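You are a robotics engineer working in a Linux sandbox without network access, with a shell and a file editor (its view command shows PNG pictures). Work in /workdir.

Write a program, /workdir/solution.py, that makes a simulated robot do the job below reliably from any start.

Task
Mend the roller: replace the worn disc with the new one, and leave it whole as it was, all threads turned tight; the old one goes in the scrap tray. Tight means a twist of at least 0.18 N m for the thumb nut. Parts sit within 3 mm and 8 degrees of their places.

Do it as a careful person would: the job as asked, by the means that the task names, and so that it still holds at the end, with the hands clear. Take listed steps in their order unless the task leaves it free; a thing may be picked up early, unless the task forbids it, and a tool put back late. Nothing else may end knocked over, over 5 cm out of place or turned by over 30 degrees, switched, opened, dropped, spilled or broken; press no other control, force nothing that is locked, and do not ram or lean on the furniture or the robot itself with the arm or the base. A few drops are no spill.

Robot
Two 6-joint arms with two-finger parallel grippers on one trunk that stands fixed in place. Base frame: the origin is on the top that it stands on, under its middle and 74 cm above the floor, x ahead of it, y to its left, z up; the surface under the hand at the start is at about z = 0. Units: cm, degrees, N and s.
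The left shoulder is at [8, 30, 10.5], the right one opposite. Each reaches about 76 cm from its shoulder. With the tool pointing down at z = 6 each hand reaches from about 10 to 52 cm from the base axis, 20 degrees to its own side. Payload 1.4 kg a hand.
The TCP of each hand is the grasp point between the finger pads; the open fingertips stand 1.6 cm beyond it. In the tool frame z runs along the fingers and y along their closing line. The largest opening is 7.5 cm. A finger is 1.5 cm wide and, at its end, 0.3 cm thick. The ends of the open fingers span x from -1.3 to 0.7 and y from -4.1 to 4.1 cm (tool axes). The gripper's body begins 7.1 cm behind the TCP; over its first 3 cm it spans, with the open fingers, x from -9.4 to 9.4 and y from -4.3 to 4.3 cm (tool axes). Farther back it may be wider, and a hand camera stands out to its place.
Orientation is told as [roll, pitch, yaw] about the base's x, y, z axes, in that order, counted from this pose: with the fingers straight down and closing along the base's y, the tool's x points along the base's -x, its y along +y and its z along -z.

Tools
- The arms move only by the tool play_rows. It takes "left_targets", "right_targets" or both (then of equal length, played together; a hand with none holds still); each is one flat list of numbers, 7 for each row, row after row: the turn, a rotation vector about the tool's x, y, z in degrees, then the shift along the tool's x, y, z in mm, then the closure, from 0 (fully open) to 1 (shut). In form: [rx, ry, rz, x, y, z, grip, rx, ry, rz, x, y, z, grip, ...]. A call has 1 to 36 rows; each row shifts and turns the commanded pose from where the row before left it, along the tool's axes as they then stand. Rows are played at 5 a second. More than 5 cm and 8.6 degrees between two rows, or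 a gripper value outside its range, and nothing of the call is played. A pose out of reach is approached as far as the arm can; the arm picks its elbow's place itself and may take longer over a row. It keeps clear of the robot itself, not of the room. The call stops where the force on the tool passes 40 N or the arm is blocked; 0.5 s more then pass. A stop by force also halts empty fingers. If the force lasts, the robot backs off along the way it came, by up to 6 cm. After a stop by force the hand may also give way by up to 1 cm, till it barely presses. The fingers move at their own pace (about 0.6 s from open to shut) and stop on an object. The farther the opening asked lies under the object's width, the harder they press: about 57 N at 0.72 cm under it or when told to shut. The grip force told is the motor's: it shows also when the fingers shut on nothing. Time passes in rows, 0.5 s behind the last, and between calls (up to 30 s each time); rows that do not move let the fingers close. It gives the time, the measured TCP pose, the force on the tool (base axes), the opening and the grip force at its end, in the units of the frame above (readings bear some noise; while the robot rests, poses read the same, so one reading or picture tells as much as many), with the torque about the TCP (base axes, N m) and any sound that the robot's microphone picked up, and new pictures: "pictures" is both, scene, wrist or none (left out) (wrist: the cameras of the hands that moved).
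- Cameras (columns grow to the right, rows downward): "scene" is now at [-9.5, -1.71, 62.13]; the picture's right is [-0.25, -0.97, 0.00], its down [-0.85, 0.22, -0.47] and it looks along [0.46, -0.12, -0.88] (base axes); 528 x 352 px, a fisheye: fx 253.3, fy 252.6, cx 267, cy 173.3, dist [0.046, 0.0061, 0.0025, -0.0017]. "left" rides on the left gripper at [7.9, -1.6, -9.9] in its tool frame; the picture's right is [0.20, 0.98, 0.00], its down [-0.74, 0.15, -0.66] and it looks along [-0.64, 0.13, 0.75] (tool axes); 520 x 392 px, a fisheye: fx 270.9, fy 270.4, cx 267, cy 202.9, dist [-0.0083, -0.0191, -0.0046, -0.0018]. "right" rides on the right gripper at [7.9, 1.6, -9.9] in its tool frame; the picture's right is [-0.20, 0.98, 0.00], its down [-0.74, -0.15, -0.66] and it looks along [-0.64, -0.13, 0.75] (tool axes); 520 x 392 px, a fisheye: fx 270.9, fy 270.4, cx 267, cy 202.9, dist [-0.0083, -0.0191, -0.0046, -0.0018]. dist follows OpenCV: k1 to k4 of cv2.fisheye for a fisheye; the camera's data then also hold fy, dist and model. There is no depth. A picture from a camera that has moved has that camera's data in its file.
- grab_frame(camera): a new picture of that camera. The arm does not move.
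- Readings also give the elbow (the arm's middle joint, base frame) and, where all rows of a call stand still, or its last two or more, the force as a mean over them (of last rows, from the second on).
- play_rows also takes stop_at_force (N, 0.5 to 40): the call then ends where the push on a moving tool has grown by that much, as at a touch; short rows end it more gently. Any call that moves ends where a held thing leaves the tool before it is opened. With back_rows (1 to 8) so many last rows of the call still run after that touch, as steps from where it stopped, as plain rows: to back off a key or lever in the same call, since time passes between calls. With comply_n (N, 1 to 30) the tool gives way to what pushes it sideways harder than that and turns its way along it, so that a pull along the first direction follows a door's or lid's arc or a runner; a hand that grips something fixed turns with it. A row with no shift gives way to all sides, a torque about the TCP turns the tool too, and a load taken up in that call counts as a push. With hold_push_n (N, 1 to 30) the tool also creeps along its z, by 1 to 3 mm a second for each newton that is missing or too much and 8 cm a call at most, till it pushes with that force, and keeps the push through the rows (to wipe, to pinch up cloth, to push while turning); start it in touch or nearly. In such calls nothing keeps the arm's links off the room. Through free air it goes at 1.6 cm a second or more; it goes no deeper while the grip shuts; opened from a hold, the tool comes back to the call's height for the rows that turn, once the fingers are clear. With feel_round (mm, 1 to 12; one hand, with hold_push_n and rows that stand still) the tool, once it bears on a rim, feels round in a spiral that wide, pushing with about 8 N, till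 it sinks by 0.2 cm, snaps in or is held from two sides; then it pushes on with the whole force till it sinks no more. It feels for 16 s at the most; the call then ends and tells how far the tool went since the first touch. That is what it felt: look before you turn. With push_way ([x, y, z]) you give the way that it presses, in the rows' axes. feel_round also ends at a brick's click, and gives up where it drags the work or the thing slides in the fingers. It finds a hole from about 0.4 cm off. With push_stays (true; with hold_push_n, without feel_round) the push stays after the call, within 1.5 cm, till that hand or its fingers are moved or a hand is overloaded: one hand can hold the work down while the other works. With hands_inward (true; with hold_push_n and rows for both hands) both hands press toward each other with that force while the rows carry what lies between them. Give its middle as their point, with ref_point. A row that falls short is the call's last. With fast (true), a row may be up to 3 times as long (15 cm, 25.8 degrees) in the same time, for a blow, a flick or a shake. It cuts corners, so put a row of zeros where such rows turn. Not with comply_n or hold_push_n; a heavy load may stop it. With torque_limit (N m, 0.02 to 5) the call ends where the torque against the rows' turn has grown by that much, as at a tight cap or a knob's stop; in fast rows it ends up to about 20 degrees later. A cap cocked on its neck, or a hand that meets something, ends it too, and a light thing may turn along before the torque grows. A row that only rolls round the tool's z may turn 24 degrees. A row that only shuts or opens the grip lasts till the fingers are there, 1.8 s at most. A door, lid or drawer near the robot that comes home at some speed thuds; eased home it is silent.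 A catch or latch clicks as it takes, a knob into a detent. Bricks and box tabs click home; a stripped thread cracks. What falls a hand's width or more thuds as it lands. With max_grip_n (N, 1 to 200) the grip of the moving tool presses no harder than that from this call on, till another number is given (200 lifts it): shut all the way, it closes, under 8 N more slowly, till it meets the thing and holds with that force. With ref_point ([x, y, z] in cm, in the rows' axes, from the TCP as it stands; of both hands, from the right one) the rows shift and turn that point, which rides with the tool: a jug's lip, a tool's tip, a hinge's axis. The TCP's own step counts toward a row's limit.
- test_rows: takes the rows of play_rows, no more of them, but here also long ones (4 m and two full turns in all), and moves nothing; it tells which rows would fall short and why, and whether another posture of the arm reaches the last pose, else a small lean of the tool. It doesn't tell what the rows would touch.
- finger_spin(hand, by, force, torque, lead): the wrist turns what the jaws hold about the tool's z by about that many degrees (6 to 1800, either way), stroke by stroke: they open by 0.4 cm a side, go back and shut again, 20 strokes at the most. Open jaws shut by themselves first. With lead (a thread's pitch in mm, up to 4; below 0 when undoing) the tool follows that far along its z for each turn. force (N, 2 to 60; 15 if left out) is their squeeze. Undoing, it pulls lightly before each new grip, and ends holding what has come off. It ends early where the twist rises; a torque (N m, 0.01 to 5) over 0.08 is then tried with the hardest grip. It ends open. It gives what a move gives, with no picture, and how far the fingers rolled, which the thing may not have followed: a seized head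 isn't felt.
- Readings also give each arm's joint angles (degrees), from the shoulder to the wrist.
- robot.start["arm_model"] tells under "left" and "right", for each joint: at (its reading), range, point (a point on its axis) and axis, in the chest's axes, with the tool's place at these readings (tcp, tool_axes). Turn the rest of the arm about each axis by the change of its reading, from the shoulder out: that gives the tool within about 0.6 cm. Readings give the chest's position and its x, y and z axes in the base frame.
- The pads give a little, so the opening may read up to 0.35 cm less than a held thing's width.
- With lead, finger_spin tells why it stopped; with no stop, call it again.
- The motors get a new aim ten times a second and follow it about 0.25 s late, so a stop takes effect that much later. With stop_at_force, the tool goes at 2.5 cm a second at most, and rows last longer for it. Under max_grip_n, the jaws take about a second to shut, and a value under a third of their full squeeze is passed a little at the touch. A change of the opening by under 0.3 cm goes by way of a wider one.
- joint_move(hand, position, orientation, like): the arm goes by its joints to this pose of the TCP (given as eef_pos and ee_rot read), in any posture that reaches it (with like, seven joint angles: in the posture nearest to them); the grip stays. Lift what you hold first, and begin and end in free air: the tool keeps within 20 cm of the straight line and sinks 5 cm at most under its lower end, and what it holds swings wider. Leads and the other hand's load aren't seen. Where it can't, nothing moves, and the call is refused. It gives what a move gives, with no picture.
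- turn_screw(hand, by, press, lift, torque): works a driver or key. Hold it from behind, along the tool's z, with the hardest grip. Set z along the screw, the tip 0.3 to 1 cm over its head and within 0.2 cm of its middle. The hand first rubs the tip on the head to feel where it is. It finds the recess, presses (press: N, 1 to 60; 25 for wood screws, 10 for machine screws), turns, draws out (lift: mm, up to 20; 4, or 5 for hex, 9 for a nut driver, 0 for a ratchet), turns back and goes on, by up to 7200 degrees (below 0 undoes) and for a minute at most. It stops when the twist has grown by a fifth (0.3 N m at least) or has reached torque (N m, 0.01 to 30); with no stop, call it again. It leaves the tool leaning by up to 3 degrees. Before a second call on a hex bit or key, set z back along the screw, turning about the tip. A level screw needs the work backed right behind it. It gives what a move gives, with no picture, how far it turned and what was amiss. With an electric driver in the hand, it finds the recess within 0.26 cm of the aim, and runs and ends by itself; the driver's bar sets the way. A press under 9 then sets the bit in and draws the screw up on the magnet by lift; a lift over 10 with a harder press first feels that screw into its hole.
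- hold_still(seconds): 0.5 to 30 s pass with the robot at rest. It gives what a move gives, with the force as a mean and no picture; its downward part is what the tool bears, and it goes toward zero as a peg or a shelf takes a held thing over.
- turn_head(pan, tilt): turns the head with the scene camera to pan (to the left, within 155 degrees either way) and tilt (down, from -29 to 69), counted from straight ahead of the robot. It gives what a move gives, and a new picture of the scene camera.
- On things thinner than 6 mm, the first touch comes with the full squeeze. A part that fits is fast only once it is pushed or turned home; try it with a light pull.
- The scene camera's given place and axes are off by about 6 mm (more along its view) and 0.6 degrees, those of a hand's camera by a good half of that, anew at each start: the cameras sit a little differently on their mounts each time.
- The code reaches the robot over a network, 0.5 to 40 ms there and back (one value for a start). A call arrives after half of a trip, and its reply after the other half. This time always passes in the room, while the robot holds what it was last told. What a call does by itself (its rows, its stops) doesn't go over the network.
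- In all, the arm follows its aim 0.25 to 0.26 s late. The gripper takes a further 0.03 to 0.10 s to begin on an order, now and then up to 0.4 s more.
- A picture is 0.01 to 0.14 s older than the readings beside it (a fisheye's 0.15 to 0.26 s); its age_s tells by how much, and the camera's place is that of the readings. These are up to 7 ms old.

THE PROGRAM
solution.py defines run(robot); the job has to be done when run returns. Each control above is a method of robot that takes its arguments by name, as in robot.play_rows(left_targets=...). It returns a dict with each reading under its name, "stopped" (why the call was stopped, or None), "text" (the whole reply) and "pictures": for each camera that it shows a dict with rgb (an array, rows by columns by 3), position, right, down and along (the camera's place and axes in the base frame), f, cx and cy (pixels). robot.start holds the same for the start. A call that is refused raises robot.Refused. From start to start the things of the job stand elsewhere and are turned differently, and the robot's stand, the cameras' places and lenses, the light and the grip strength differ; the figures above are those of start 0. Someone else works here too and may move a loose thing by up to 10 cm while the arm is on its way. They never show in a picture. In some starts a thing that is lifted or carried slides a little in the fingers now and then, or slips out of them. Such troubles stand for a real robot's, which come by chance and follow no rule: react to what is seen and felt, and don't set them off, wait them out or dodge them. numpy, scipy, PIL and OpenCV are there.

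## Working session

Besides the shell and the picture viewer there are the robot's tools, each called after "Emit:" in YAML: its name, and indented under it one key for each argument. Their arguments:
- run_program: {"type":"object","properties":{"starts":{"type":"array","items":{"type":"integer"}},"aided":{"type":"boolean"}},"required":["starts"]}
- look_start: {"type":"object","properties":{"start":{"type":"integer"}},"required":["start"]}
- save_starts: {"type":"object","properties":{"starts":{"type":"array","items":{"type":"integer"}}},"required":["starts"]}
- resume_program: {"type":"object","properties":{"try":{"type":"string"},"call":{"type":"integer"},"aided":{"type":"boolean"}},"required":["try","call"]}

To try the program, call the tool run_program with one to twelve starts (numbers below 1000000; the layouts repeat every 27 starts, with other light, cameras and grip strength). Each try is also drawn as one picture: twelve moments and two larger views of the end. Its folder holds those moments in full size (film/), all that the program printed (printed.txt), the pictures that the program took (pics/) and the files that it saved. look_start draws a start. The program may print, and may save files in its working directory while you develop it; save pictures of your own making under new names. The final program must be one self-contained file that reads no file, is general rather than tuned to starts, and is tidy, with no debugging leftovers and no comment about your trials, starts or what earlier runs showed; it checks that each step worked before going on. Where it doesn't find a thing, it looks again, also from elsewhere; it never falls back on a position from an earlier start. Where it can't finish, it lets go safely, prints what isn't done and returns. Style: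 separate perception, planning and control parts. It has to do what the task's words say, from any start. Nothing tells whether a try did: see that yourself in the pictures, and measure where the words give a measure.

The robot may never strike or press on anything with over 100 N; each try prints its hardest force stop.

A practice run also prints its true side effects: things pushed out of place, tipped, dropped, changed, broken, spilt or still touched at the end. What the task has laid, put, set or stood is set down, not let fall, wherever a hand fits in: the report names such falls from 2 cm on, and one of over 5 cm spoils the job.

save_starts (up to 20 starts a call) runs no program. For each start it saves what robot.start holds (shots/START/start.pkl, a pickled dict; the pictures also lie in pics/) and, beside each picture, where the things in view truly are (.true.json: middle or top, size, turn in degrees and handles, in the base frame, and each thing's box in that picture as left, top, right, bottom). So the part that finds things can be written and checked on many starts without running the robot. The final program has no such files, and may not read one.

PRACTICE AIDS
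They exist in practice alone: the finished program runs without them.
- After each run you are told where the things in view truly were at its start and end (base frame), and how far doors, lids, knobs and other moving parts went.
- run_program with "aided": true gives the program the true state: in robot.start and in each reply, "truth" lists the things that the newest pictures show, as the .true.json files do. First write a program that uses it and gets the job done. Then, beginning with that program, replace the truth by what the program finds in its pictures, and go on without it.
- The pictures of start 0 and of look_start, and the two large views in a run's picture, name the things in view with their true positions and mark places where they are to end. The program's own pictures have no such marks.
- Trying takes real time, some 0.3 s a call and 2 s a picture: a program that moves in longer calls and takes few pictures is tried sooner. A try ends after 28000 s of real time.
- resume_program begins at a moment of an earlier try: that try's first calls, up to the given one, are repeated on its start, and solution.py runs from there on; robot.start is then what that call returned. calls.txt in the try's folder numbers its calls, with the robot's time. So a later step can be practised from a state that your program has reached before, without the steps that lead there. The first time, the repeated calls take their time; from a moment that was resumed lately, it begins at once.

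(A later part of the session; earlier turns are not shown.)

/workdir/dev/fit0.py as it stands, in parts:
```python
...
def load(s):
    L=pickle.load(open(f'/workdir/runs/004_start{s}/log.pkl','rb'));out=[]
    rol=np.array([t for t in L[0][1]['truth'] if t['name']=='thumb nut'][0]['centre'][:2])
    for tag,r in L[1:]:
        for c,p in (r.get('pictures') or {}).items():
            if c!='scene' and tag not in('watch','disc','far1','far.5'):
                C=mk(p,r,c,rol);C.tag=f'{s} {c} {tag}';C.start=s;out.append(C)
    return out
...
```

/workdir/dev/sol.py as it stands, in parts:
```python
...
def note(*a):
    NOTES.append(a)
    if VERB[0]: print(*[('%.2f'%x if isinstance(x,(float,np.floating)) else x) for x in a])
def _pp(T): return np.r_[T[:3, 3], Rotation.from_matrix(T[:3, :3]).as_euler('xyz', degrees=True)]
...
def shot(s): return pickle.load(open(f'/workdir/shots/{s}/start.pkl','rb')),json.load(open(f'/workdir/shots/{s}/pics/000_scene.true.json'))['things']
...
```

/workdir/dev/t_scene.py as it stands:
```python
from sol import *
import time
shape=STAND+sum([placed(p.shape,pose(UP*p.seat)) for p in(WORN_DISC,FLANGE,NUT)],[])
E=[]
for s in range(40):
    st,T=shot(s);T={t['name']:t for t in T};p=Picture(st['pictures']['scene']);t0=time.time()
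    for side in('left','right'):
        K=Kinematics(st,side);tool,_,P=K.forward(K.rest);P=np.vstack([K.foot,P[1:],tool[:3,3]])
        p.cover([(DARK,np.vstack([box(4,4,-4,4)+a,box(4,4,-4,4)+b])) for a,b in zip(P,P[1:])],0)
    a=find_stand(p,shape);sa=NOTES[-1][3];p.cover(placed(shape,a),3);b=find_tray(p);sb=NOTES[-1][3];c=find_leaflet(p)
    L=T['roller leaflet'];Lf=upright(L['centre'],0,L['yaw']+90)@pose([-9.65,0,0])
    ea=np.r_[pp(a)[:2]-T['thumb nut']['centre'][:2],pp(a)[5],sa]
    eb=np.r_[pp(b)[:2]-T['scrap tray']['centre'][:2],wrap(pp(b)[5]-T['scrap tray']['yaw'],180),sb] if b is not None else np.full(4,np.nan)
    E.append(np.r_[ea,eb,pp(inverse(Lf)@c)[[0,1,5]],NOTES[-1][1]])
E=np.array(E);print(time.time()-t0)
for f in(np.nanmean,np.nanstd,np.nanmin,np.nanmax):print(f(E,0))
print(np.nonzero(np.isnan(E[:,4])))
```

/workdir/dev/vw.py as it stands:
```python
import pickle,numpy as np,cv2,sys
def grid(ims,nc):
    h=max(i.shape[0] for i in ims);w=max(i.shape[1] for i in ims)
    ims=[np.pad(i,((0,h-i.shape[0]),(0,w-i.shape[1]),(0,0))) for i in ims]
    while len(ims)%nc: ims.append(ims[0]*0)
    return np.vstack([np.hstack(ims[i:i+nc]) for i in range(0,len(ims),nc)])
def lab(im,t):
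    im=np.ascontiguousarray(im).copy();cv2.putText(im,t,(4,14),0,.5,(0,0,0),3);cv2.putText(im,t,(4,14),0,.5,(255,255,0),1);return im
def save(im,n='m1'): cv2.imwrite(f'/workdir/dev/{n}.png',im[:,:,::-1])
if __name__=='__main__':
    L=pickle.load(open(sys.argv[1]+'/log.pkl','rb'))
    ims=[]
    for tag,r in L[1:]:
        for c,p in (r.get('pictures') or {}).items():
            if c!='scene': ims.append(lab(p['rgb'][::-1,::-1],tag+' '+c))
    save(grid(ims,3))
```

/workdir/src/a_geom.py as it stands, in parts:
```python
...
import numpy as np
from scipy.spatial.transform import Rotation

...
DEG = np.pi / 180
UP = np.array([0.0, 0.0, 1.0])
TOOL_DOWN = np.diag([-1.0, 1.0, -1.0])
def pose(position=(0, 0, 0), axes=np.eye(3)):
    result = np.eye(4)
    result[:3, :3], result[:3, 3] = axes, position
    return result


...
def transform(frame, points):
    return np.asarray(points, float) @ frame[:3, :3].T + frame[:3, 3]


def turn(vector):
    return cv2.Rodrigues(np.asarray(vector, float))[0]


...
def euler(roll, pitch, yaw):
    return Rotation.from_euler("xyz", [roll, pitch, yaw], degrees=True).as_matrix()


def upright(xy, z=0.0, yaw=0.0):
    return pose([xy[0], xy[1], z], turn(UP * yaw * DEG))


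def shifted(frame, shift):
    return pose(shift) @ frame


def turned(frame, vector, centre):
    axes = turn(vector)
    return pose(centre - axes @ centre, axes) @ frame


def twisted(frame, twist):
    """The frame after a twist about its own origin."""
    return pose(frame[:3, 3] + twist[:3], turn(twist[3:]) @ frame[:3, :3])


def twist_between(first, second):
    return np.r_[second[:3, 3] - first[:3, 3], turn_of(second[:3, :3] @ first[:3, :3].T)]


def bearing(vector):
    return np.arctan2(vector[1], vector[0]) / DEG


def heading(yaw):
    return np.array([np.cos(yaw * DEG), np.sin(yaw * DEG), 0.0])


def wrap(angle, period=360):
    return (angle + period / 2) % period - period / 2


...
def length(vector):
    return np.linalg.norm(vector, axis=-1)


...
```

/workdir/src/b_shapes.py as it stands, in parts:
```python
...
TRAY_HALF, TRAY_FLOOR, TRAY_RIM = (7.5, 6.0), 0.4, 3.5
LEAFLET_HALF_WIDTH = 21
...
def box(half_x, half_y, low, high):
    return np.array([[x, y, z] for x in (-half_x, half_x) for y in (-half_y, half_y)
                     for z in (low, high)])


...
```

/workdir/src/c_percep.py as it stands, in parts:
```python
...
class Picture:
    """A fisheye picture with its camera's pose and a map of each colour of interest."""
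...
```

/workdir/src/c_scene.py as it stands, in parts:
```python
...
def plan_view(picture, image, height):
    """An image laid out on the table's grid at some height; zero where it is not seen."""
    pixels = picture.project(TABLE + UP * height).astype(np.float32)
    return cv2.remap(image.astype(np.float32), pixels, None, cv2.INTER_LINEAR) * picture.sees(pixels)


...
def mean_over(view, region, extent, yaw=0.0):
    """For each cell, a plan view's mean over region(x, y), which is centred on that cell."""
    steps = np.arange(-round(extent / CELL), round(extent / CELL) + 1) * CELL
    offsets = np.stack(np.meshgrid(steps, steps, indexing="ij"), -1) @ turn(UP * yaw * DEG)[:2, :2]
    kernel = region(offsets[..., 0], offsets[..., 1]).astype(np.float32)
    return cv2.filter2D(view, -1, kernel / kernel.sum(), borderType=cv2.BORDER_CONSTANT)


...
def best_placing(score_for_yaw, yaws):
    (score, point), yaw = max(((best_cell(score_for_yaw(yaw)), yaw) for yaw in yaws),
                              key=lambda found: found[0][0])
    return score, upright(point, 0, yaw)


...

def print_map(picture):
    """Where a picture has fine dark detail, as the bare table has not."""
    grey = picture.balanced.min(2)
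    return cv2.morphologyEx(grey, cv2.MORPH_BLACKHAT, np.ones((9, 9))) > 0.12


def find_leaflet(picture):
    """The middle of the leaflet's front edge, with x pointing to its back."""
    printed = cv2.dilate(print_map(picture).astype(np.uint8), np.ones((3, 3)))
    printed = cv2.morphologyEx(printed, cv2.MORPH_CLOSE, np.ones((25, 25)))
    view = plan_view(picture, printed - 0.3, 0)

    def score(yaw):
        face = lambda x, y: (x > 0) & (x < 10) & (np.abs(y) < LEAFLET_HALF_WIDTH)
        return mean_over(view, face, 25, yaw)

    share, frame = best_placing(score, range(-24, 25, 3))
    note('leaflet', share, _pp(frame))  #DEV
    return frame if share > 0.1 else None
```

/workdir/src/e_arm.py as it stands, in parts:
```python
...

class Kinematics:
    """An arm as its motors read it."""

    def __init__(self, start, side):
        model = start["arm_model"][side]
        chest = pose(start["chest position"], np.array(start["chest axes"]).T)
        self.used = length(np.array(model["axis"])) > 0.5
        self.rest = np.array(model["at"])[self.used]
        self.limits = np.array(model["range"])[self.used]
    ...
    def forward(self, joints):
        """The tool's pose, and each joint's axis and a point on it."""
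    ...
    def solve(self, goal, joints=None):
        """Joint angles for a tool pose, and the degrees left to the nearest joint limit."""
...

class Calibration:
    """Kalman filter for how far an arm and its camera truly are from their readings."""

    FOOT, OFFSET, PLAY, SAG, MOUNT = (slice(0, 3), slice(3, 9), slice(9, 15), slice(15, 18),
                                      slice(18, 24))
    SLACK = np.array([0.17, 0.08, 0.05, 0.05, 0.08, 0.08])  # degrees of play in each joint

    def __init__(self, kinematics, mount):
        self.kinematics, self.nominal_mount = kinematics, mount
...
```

View /workdir/runs/005_start0/film.png

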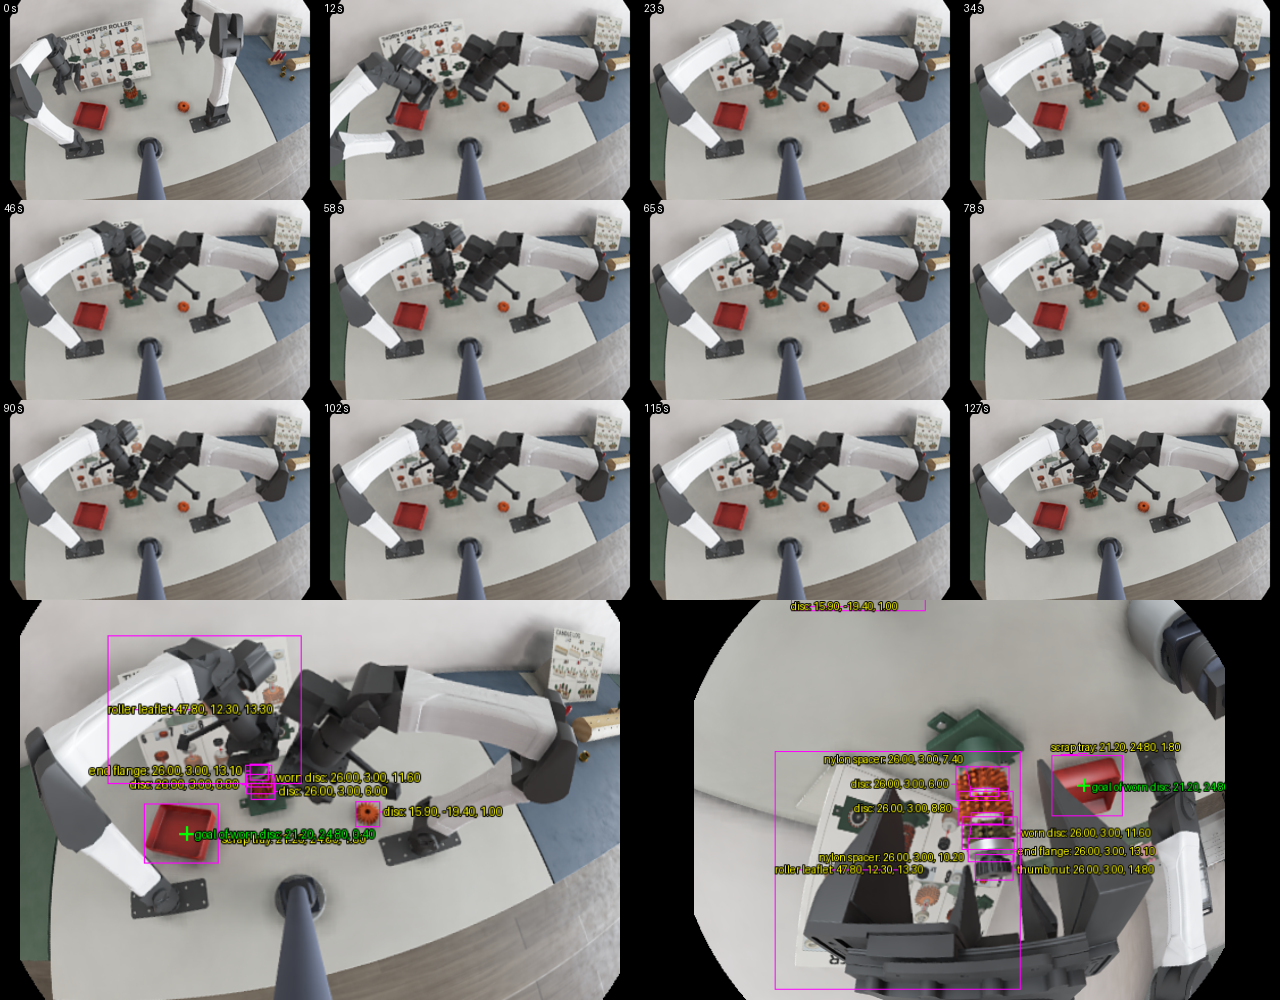

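```bash
cd /workdir/dev; cat > t_stiff.py <<'E'
from sol import *
L=pickle.load(open(sys.argv[1]+'/log.pkl','rb'));st=L[0][2]
for side in ('left','right'):
    K=Kinematics(st,side);print(K.limits.T, K.points, K.axes, K.rest)
    rd=lambda r:pose(r[side+'_eef_pos'],euler(*r[side+'_ee_rot'])@TOOL_DOWN)
    cmd=rd(st);D=[];Tq=[]
    for n,kw,r in L[1:]:
        if n!='play_rows' or side+'_targets' not in kw: continue
        for row in np.reshape(kw[side+'_targets'],(-1,7)): cmd=cmd@pose(row[3:6]/10,turn(row[:3]*DEG))
        q=np.array(r[side+'_joint angles'])[K.used]
        qr=K.solve(rd(r),q)[0];qc=K.solve(cmd,q)[0]
        tool,ax,pt=K.forward(q);J=np.c_[np.cross(ax,tool[:3,3]-pt)/100,ax]
        W=np.r_[r.get(side+'_mean force') or r[side+'_ft_force'],r[side+'_wrist_torque']]
        D.append(qc-qr);Tq.append(-J@W)
    D=np.array(D);Tq=np.array(Tq)
    for j in range(6):
        a,b=np.polyfit(D[:,j]*DEG,Tq[:,j],1);print(side,j,'k %.1f off %.2f deg res %.2f  sd d %.2f tq %.2f'%(a,-b/a/DEG,np.std(Tq[:,j]-a*D[:,j]*DEG-b),D[:,j].std(),Tq[:,j].std()))
    if side=='left': print(np.c_[D,Tq][:34])
    break
E
python3 t_stiff.py ../runs/005_start0; tail -5 ../runs/005_start0/calls.txt | cut -c1-200; tail -3 ../runs/005_start0/notes.txt | cut -c1-100
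```

```text
[[-148.  -88.    2.  -88.    2. -118.]
 [ 173.  118.  175.   88.  178.  118.]] [[ 5.98 30.    6.41]
 [ 7.98 29.98 10.5 ]
 [ 9.88 29.97 36.84]
 [35.08 29.77 35.91]
 [39.02 29.74 28.51]
 [35.07 29.76 24.98]] [[ 0.    0.   -1.  ]
 [ 0.01  1.    0.  ]
 [ 0.01  1.    0.  ]
 [ 0.01  1.    0.  ]
 [ 1.   -0.01 -0.  ]
 [ 0.    0.    1.  ]] [  0.45   4.12 101.73  74.24  89.76   0.44]
left 0 k 27.4 off 0.04 deg res 0.20  sd d 0.15 tq 0.21
left 1 k -24.2 off -0.02 deg res 0.43  sd d 0.22 tq 0.44
left 2 k 65.7 off 0.09 deg res 0.38  sd d 0.46 tq 0.65
left 3 k -26.1 off -0.07 deg res 0.21  sd d 0.43 tq 0.29
left 4 k 3.6 off -0.02 deg res 0.10  sd d 0.22 tq 0.10
left 5 k 8.5 off -0.01 deg res 0.06  sd d 0.43 tq 0.08
[[ 0.19 -0.2   0.06  0.26  0.09 -0.01  0.06  0.19  0.66  0.36 -0.02 -0.  ]
 [ 0.15 -0.22  0.08  0.26  0.19  0.05 -0.03  0.02  0.23  0.17  0.02 -0.01]
 [ 0.24  0.12  0.   -0.15  0.1  -0.46  0.05  0.18  0.46  0.2   0.   -0.03]
 [ 0.26  0.13 -0.   -0.16  0.21 -0.45  0.02  0.02  0.11  0.06  0.01 -0.02]
 [ 0.33  0.31 -0.34  0.34  0.38  0.55 -0.01 -0.63 -0.82 -0.31  0.03  0.05]
 [ 0.31  0.33 -0.39  0.4   0.38  0.36  0.04 -0.19 -0.36 -0.21  0.02  0.03]
 [-0.15  0.27 -0.37  0.35 -0.36 -0.28 -0.24 -0.54 -0.79 -0.37  0.06 -0.06]
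 [ 0.01  0.27 -0.26  0.09 -0.18 -0.19 -0.11 -0.11 -0.2  -0.08  0.04  0.  ]
 [ 0.19 -0.34  0.25 -0.25  0.41  0.27 -0.13  0.1  -0.06 -0.12  0.08  0.01]
 [ 0.17 -0.33  0.23 -0.25  0.4   0.25  0.07  0.05  0.16  0.1  -0.05  0.01]
 [ 0.11 -0.36  0.25 -0.28  0.22  0.27 -0.01  0.16  0.28  0.15 -0.01  0.06]
 [-0.15  0.02 -0.22  0.1  -0.15 -0.29  0.07  0.15  0.26  0.1  -0.04 -0.04]
 [-0.26  0.03 -0.5   0.28 -0.22 -0.34  0.09 -0.2  -0.37 -0.2  -0.02 -0.07]
 [-0.31  0.08 -0.37  0.2  -0.29 -0.35 -0.08 -0.3  -0.33 -0.06  0.01 -0.03]
 [-0.31  0.08 -0.37  0.2  -0.29 -0.35 -0.14 -0.22 -0.31 -0.13  0.07 -0.03]
 [-0.22 -0.01 -0.2   0.17 -0.21 -0.39 -0.29  0.18 -0.13 -0.16  0.01  0.02]
 [-0.06 -0.11  0.29 -0.34  0.28  1.02 -0.07  0.43  1.24  0.5   0.06  0.09]
 [-0.05 -0.03  0.14 -0.05  0.44  0.91 -0.16  0.46  0.33  0.19 -0.05  0.14]
 [-0.08  0.01  0.14 -0.07  0.32  0.58 -0.12  0.61  0.4   0.25 -0.18  0.2 ]
 [-0.14  0.32 -0.16  0.5  -0.11  1.1  -0.55 -0.19 -0.63 -0.57  0.19  0.14]
 [-0.09  0.03 -1.05  1.   -0.25 -0.21  0.46 -0.66 -1.39 -0.32 -0.02 -0.  ]
 [-0.09 -0.06  0.39 -0.25 -0.2  -0.18  0.12  0.6   0.76  0.25 -0.03 -0.04]
 [-0.12 -0.07  0.29 -0.24 -0.26 -0.24 -0.01  0.32  0.45  0.19 -0.04 -0.01]
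 [-0.12 -0.07  0.29 -0.24 -0.26 -0.24  0.    0.09  0.18  0.07 -0.02 -0.  ]
 [-0.13  0.33 -0.31  0.34 -0.32 -0.42 -0.16 -0.06 -0.37 -0.29  0.04 -0.05]
 [-0.14 -0.02  0.09  0.06 -0.27 -0.08 -0.02  0.3  -0.09 -0.12 -0.06  0.01]
 [-0.08  0.25 -0.04  0.24 -0.17  0.58 -0.07  0.66  0.7   0.15 -0.08  0.01]
 [-0.03 -0.14 -0.87  0.76 -0.27 -0.24  0.34 -0.96 -1.47 -0.27  0.13 -0.05]
 [-0.02 -0.14  0.48 -0.4  -0.17 -0.18 -0.17  0.34  0.56  0.11  0.1  -0.05]
 [ 0.   -0.21  0.54 -0.48 -0.21 -0.18 -0.05  0.16  0.15  0.02  0.04 -0.01]
 [ 0.   -0.2   0.51 -0.45 -0.21 -0.18  0.07  0.17  0.3   0.16 -0.04 -0.05]
 [-0.14  0.52 -0.7   0.63 -0.09 -0.54 -0.01 -0.28 -0.55 -0.32  0.01 -0.06]
 [-0.08  0.3  -0.46  0.63 -0.19 -0.03 -0.09  0.29  0.02 -0.02  0.08  0.01]
 [ 0.18  0.    0.08  0.13  0.28  0.52 -0.04  0.08 -0.36 -0.47 -0.02  0.09]]
80 121.2 s play_rows
81 122.1 s play_rows
82 122.9 s play_rows
83 126.7 s play_rows
84 127.4 s play_rows
[82] tool [ 25.78   2.99  15.74   0.23 -20.29   2.58]
[83]   . play_r l t127 [25.64, 1.76, 16.45] [3.0, -23.4, -110.3] F [-2.3, 1.3, -0.8] T [-0.01, -0.02
[84]   . play_r r t127 [19.02, -9.31, 14.81] [-1.4, -25.1, 60.0] F [0.13, -0.21, -0.17] T [0.0, 0.02
```

```bash
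cd /workdir/dev; python3 -c "
from sol import *
ims=[]
for s in (0,3,13,22,24,36):
    st,T=shot(s);T={t['name']:t for t in T};p=Picture(st['pictures']['scene'])
    v=np.dstack([plan_view(p,p.rgb[...,c],0) for c in range(3)]).astype(np.uint8)
    m=plan_view(p,print_map(p),0)
    L=T['roller leaflet'];Lf=upright(L['centre'],0,L['yaw']+90)@pose([-9.65,0,0])
    m=np.dstack([m*255]*3).astype(np.uint8)
    for im in (v,m):
        for y in np.arange(-21,21.1,3):
            q=transform(Lf,[0,y,0]);cv2.circle(im,(int((q[1]+52)/CELL),int(q[0]/CELL)),1,(0,255,255),-1)
        ims.append(lab(im[::-1,::-1],str(s)))
save(grid(ims,4))
"
```

```text
(no output)
```

View /workdir/dev/m1.png

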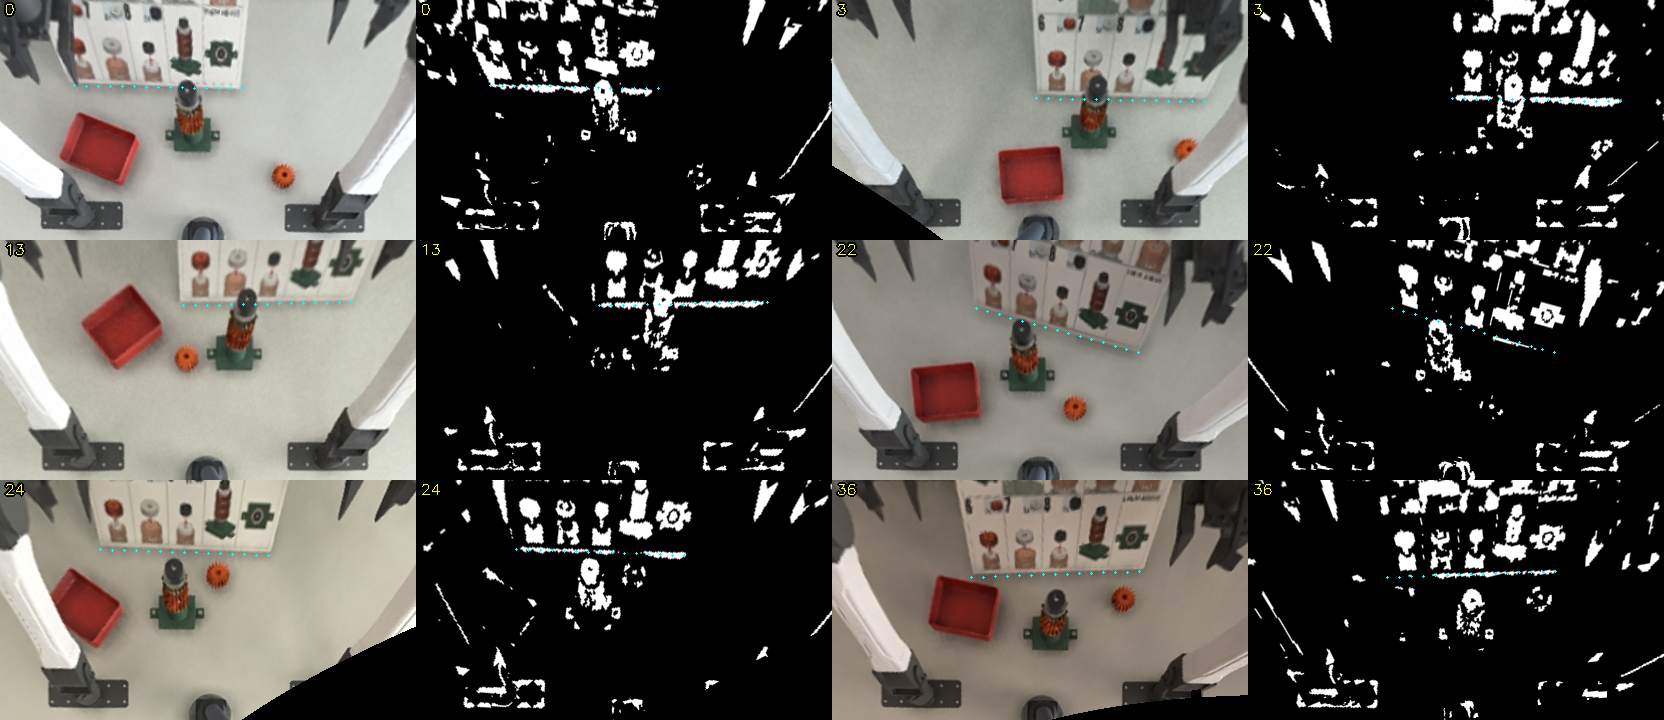

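```bash
cd /workdir; python3 - <<'E'
s=open('src/c_scene.py').read()
i=s.index('def print_map')
s=s[:i]+'''def find_leaflet(picture):
    """The middle of the leaflet's front edge: a dark line with print behind it (+x)."""
    detail = cv2.morphologyEx(picture.balanced.min(2), cv2.MORPH_BLACKHAT, np.ones((9, 9)))
    view = plan_view(picture, np.clip(detail / 0.1 - 0.3, 0, 1), 0)

    def score(yaw):
        def band(near, far):
            return mean_over(view, lambda x, y: (x > near) & (x < far)
                             & (np.abs(y) < LEAFLET_HALF_WIDTH), 26, yaw)
        return band(-0.5, 0.5) - band(-4, -1) + band(1, 14)

    strength, frame = best_placing(score, range(-30, 31, 2))
    note('leaflet', strength, _pp(frame))  #DEV
    return frame if strength > 0.3 else None


'''
open('src/c_scene.py','w').write(s)
E
cd dev; python3 t_scene.py
```

```text
0.8715255260467529
[ 0.14  0.15  0.05  0.75  0.31  0.35  0.09  0.72  0.46 -0.5   0.72  0.94]
[ 0.51  0.49  0.43  0.05  0.72  0.6  20.03  0.14  3.93  1.68  3.46  0.14]
[ -1.08  -0.91  -0.71   0.65  -1.6   -0.74 -89.33   0.46  -2.34  -3.66  -2.     0.62]
[ 1.06  1.05  0.88  0.86  2.62  1.61 89.64  0.96 17.51  4.73 21.    1.21]
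(array([], dtype=int64),)
```

```bash
cd /workdir; sed -i 's/return band(-0.5, 0.5) - band(-4, -1) + band(1, 14)/return np.minimum(band(-0.5, 0.5), 1) - 2 * band(-6, -1) + band(1, 14)/; s/np.minimum(band(-0.5, 0.5), 1)/band(-0.5, 0.5)/' src/c_scene.py; cd dev; echo "print(np.nonzero(np.abs(E[:,8])>2.5),E[np.abs(E[:,8])>2.5])" >> t_scene.py; python3 t_scene.py
```

```text
0.8248281478881836
[ 0.14  0.15  0.05  0.75  0.31  0.35  0.09  0.72 -0.56 -0.5   0.33  0.91]
[ 0.51  0.49  0.43  0.05  0.72  0.6  20.03  0.14  0.69  1.84  1.63  0.14]
[ -1.08  -0.91  -0.71   0.65  -1.6   -0.74 -89.33   0.46  -2.34  -5.6   -2.     0.58]
[ 1.06  1.05  0.88  0.86  2.62  1.61 89.64  0.96  0.59  4.73  7.    1.18]
(array([], dtype=int64),)
(array([], dtype=int64),) []
```

```bash
cd /workdir; python3 - <<'E'
a=open('src/a_geom.py').read()
a=a.replace("from scipy.spatial.transform import Rotation","from scipy.spatial.distance import cdist\nfrom scipy.spatial.transform import Rotation")
open('src/a_geom.py','w').write(a)
e=open('src/e_arm.py').read()
i,j=e.index('class Kinematics'),e.index('class Calibration')
e=e[:i]+e[j:]
open('src/e_arm.py','w').write(e)
E
cat > src/d_plan.py <<'E'
# ======================================================================================
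# Planning: things and arms are strings of balls, one (x, y, z, radius) to a row
# ======================================================================================

PAD_END = np.array([0.1, 0.0, 1.42])  # middle of the fingers' end, in the tool frame
AMPLE_ROOM = 2.5
YAW_CHOICES = sorted(range(-100, 101, 10), key=abs)


def between(first, last, step, turn_step=8.0):
    """Poses along the straight way from first to last, a row apart."""
    twist = twist_between(first, last)
    count = int(np.ceil(max(length(twist[:3]) / step, length(twist[3:]) / DEG / turn_step, 1e-6)))
    return [twisted(first, twist * (i + 1) / count) for i in range(count)]


def hand_pose(point, yaw, lean):
    """Fingers ending at point and closing level, leaning forward along yaw."""
    axes = euler(0, -lean, yaw) @ TOOL_DOWN
    return pose(point - axes @ PAD_END + UP * 0.6 * abs(np.sin(lean * DEG)), axes)


def beads(radius, gap, *corners):
    """Balls strung along a line through the corners."""
    centres = np.vstack([np.linspace(first, last, int(length(np.subtract(last, first)) / gap) + 2)
                         for first, last in zip(corners, corners[1:])])
    return np.c_[centres, np.full(len(centres), radius)]


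def moved(frame, *strings):
    balls = np.vstack(strings)
    return np.c_[transform(frame, balls[:, :3]), balls[:, 3]]


def gaps(balls, others):
    return (cdist(balls[:, :3], others[:, :3]) - others[:, 3]).min(1) - balls[:, 3]


def hand_balls(opening, load=None):
    """Gripper body, camera, fingers and a held part, in the tool frame."""
    strings = [beads(2, 3, (-7.4, -4, -9), (-0.5, -5, -9), (-0.5, 5, -9), (-7.4, 4, -9),
                     (-7.4, -4, -9)), beads(2.5, 3, (7.9, -1.6, -9.9), (7.9, 1.6, -9.9))]
    finger = np.array([[0.4, 2.2, -5.5], [0.4, 0.1, 1.2], [-0.9, 0.1, 1.2], [-5.5, 0.3, -5]])
    strings += [beads(0.4, 1.5, *(finger + [0, opening / 2, 0]) * [1, side, 1]) for side in (-1, 1)]
    return np.vstack(strings + ([np.r_[PAD_END, load.radius]] if load else []))


ROLLER_BALLS = np.vstack([
    beads(2.9, 1.5, (0, 0, 0), (0, 0, 12.7)), beads(1.2, 2, (0, -5.7, -0.3), (0, 5.7, -0.3)),
    beads(1.3, 1.5, (3, 3.5, 0), (3, -3.5, 0), (-3, -3.5, 0), (-3, 3.5, 0), (3, 3.5, 0))])
TRAY_BALLS = np.vstack([beads(0.5, 1.2, *box(TRAY_HALF[0] - 0.3, TRAY_HALF[1] - 0.3, z, z)[
    [0, 2, 6, 4, 0]]) for z in (1, TRAY_RIM - 0.4)])
LEAFLET_BALLS = np.vstack([beads(1.5, 2, (1.5 + z / 2, -LEAFLET_HALF_WIDTH, z),
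                                 (1.5 + z / 2, LEAFLET_HALF_WIDTH, z)) for z in range(0, 27, 2)])
TRUNK_BALLS = np.vstack([beads(5.5, 3, (0, 0, 0), (0, 0, 4)), beads(3, 3, (0, 0, 0), (-6, 0, 55))])


class Kinematics:
    """An arm as its motors read it."""

    def __init__(self, start, side):
        model = start["arm_model"][side]
        chest = pose(start["chest position"], np.array(start["chest axes"]).T)
        self.used = length(np.array(model["axis"])) > 0.5
        self.rest = np.array(model["at"])[self.used]
        self.low, self.high = np.array(model["range"])[self.used].T
        self.points = transform(chest, model["point"])[self.used]
        axes = np.array(model["axis"])[self.used] @ chest[:3, :3].T
        self.axes = axes / length(axes)[:, None]
        tool_axes = Rotation.from_matrix(np.array(model["tool_axes"]).T).as_matrix()
        self.tool = chest @ pose(model["tcp"], tool_axes)
        self.foot = self.points[0] * [1, 1, 0]

    def forward(self, joints):
        """The tool's pose, and each joint's axis and a point on it."""
        motion, axes, points = np.eye(4), [], []
        for axis, point, change in zip(self.axes, self.points, joints - self.rest):
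            axes.append(motion[:3, :3] @ axis)
            points.append(transform(motion, point))
            motion = turned(motion, axes[-1] * change * DEG, points[-1])
        return motion @ self.tool, np.array(axes), np.array(points)

    def solve(self, goal):
        """Joint angles for a tool pose, and the degrees left to the nearest joint limit."""
        joints, scale = self.rest.copy(), np.array([1, 1, 1, 20, 20, 20])
        swing = self.facing(goal[:3, 3]) - self.facing(self.tool[:3, 3])
        joints[0] += swing * self.axes[0, 2]
        joints[5] += (bearing(goal[:3, 1]) - bearing(self.tool[:3, 1]) - swing) * self.axes[5, 2]
        for _ in range(30):
            joints[5] = wrap(joints[5])
            tool, axes, points = self.forward(joints)
            error = twist_between(tool, goal) * scale
            if length(error) < 0.02:
                return joints, np.min([joints - self.low, self.high - joints])
            slopes = np.c_[np.cross(axes, tool[:3, 3] - points), axes] * scale
            step = np.linalg.solve(slopes @ slopes.T + np.eye(6), slopes @ error) / DEG
            joints += step * min(1, 20 / np.abs(step).max())
        return joints, -90.0

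    def facing(self, point):
        return bearing(point - self.foot)

    def balls(self, joints, hand):
        """The foot with the upper arm, the forearm with the wrist, and the hand."""
        tool, _, points = self.forward(joints)
        plate = beads(4, 3, self.foot + [0, -8, -2.5], self.foot + [0, 8, -2.5])
        return (np.vstack([plate, beads(4, 3, self.foot, points[1], points[2])]),
                beads(4.5, 4, *points[2:]), moved(tool, hand))

    def gap(self, joints, hand, obstacles):
        """How near the arm comes to the obstacles, the table or itself."""
        upper_arm, forearm, hand = self.balls(joints, hand)
        bulky = hand[:-1][hand[:-1, 3] > 1]
        return min(gaps(np.vstack([forearm, hand]), obstacles).min(), gaps(hand, upper_arm).min(),
                   (bulky[:, 2] - bulky[:, 3]).min() + 1)

    def room(self, tools, hand, obstacles):
        """The least room at some tool poses; two degrees to a joint limit count as 1 cm."""
        least = np.inf
        for tool in tools:
            joints, margin = self.solve(tool)
            least = min(least, margin / 2, self.gap(joints, hand, obstacles))
        return least

    def route(self, start, goal, hand, obstacles):
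        """Tool poses from start to goal by way of the lowest cruising height that leaves room."""
        def joints_at(tool, height):
            joints = self.solve(shifted(tool, UP * max(0, height - tool[2, 3])))[0]
            return np.clip(joints, self.low + 3, self.high - 3)

        def way(height):
            stops = [joints_at(start, 0), joints_at(start, height / 2), joints_at(start, height),
                     joints_at(goal, height), joints_at(goal, height / 2), joints_at(goal, 0)]
            path = stops[:1]
            for first, last in zip(stops, stops[1:]):
                if np.abs(last - first).max() > 0.1:
                    count = len(between(self.forward(first)[0], self.forward(last)[0], 3, 7))
                    path += list(np.linspace(first, last, count + 1)[1:])
            return path

        def least_gap(path):
            return min(self.gap(joints, hand, obstacles) for joints in path)

        enough = min(AMPLE_ROOM, least_gap([joints_at(start, 0), joints_at(goal, 0)]) - 0.3)
        path, room = first_good(map(way, (0, 12, 16, 20, 24, 28, 32)), least_gap, enough)
        note('route', len(path), room, enough)  #DEV
        return [self.forward(joints)[0] for joints in path[1:-1]] + [goal], room - enough


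def first_good(candidates, rate, enough=AMPLE_ROOM):
    """The first candidate that rates well enough, else the best one; and its rating."""
    best = None, -np.inf
    for candidate in candidates:
        rating = rate(candidate)
        if rating >= enough:
            return candidate, rating
        if rating > best[1]:
            best = candidate, rating
    return best


E
cd dev; cat > t_lean.py <<'E'
from sol import *
import time
st,T=shot(0);K=Kinematics(st,'left')
t0=time.time();n=0
for r in (24,27,30,34,38,42,46,48):
  for z in (14.2,15.5,17,19):
    out=[]
    for lean in (5,10,15,20,25,30,35):
        ok=[d for d in range(0,121,5) if K.solve(hand_pose(K.foot+r*heading(-50)+z*UP,-50+d,lean))[1]>3];n+=25
        out.append('%3d-%3d'%(ok[0],ok[-1]) if ok else '       ')
    print(r,z,*out,sep=' | ')
print((time.time()-t0)/n)
E
python3 t_lean.py
```

```text
24 | 14.2 |   0-105 |   0- 95 |   0- 90 |   0- 85 |   0- 80 |   0- 80 |   0- 75
24 | 15.5 |   0- 75 |   0- 80 |   0- 75 |   0- 75 |   0- 75 |   0- 75 |   0- 70
24 | 17 |   0- 20 |   0- 55 |   0- 65 |   0- 65 |   0- 65 |   0- 65 |   0- 65
24 | 19 |         |         |   0- 45 |   0- 50 |   0- 55 |   0- 60 |   0- 60
27 | 14.2 |   0-110 |   0- 95 |   0- 90 |   0- 85 |   0- 85 |   0- 80 |   0- 80
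27 | 15.5 |   0- 80 |   0- 80 |   0- 80 |   0- 80 |   0- 75 |   0- 75 |   0- 75
27 | 17 |         |   0- 60 |   0- 65 |   0- 70 |   0- 70 |   0- 70 |   0- 70
27 | 19 |         |   0-  5 |   0- 45 |   0- 55 |   0- 60 |   0- 60 |   0- 60
30 | 14.2 |   0-110 |   0- 95 |   0- 90 |   0- 85 |   0- 85 |   0- 80 |   0- 80
30 | 15.5 |   0- 70 |   0- 75 |   0- 80 |   0- 80 |   0- 75 |   0- 75 |   0- 75
30 | 17 |         |   0- 55 |   0- 65 |   0- 70 |   0- 70 |   0- 70 |   0- 70
30 | 19 |         |         |   0- 45 |   0- 55 |   0- 60 |   0- 60 |   0- 65
34 | 14.2 |   0- 85 |   0- 85 |   0- 80 |   0- 80 |   0- 80 |   0- 80 |   0- 80
34 | 15.5 |         |   0- 65 |   0- 70 |   0- 75 |   0- 75 |   0- 75 |   0- 75
34 | 17 |         |   0- 35 |   0- 60 |   0- 65 |   0- 70 |   0- 70 |   0- 70
34 | 19 |         |         |   0- 35 |   0- 50 |   0- 60 |   0- 60 |   0- 65
38 | 14.2 |         |   0- 60 |   0- 70 |   0- 75 |   0- 75 |   0- 75 |   0- 75
38 | 15.5 |         |   0- 35 |   0- 60 |   0- 65 |   0- 70 |   0- 70 |   0- 70
38 | 17 |         |         |   0- 45 |   0- 55 |   0- 65 |   0- 65 |   0- 70
38 | 19 |         |         |         |   0- 40 |   0- 55 |   0- 60 |   0- 60
42 | 14.2 |         |         |   0- 50 |   0- 60 |   0- 65 |   0- 70 |   0- 70
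42 | 15.5 |         |         |   0- 35 |   0- 55 |   0- 60 |   0- 65 |   0- 70
42 | 17 |         |         |         |   0- 45 |   0- 55 |   0- 60 |   0- 65
42 | 19 |         |         |         |   0- 20 |   0- 45 |   0- 50 |   0- 60
46 | 14.2 |         |         |         |   0- 40 |   0- 55 |   0- 60 |   0- 65
46 | 15.5 |         |         |         |   0- 30 |   0- 50 |   0- 55 |   0- 60
46 | 17 |         |         |         |         |   0- 40 |   0- 50 |   0- 55
46 | 19 |         |         |         |         |   0- 20 |   0- 40 |   0- 50
48 | 14.2 |         |         |         |   0- 20 |   0- 45 |   0- 55 |   0- 60
48 | 15.5 |         |         |         |         |   0- 35 |   0- 50 |   0- 55
48 | 17 |         |         |         |         |   0- 25 |   0- 45 |   0- 50
48 | 19 |         |         |         |         |         |   0- 30 |   0- 45
0.001764018407889775
```

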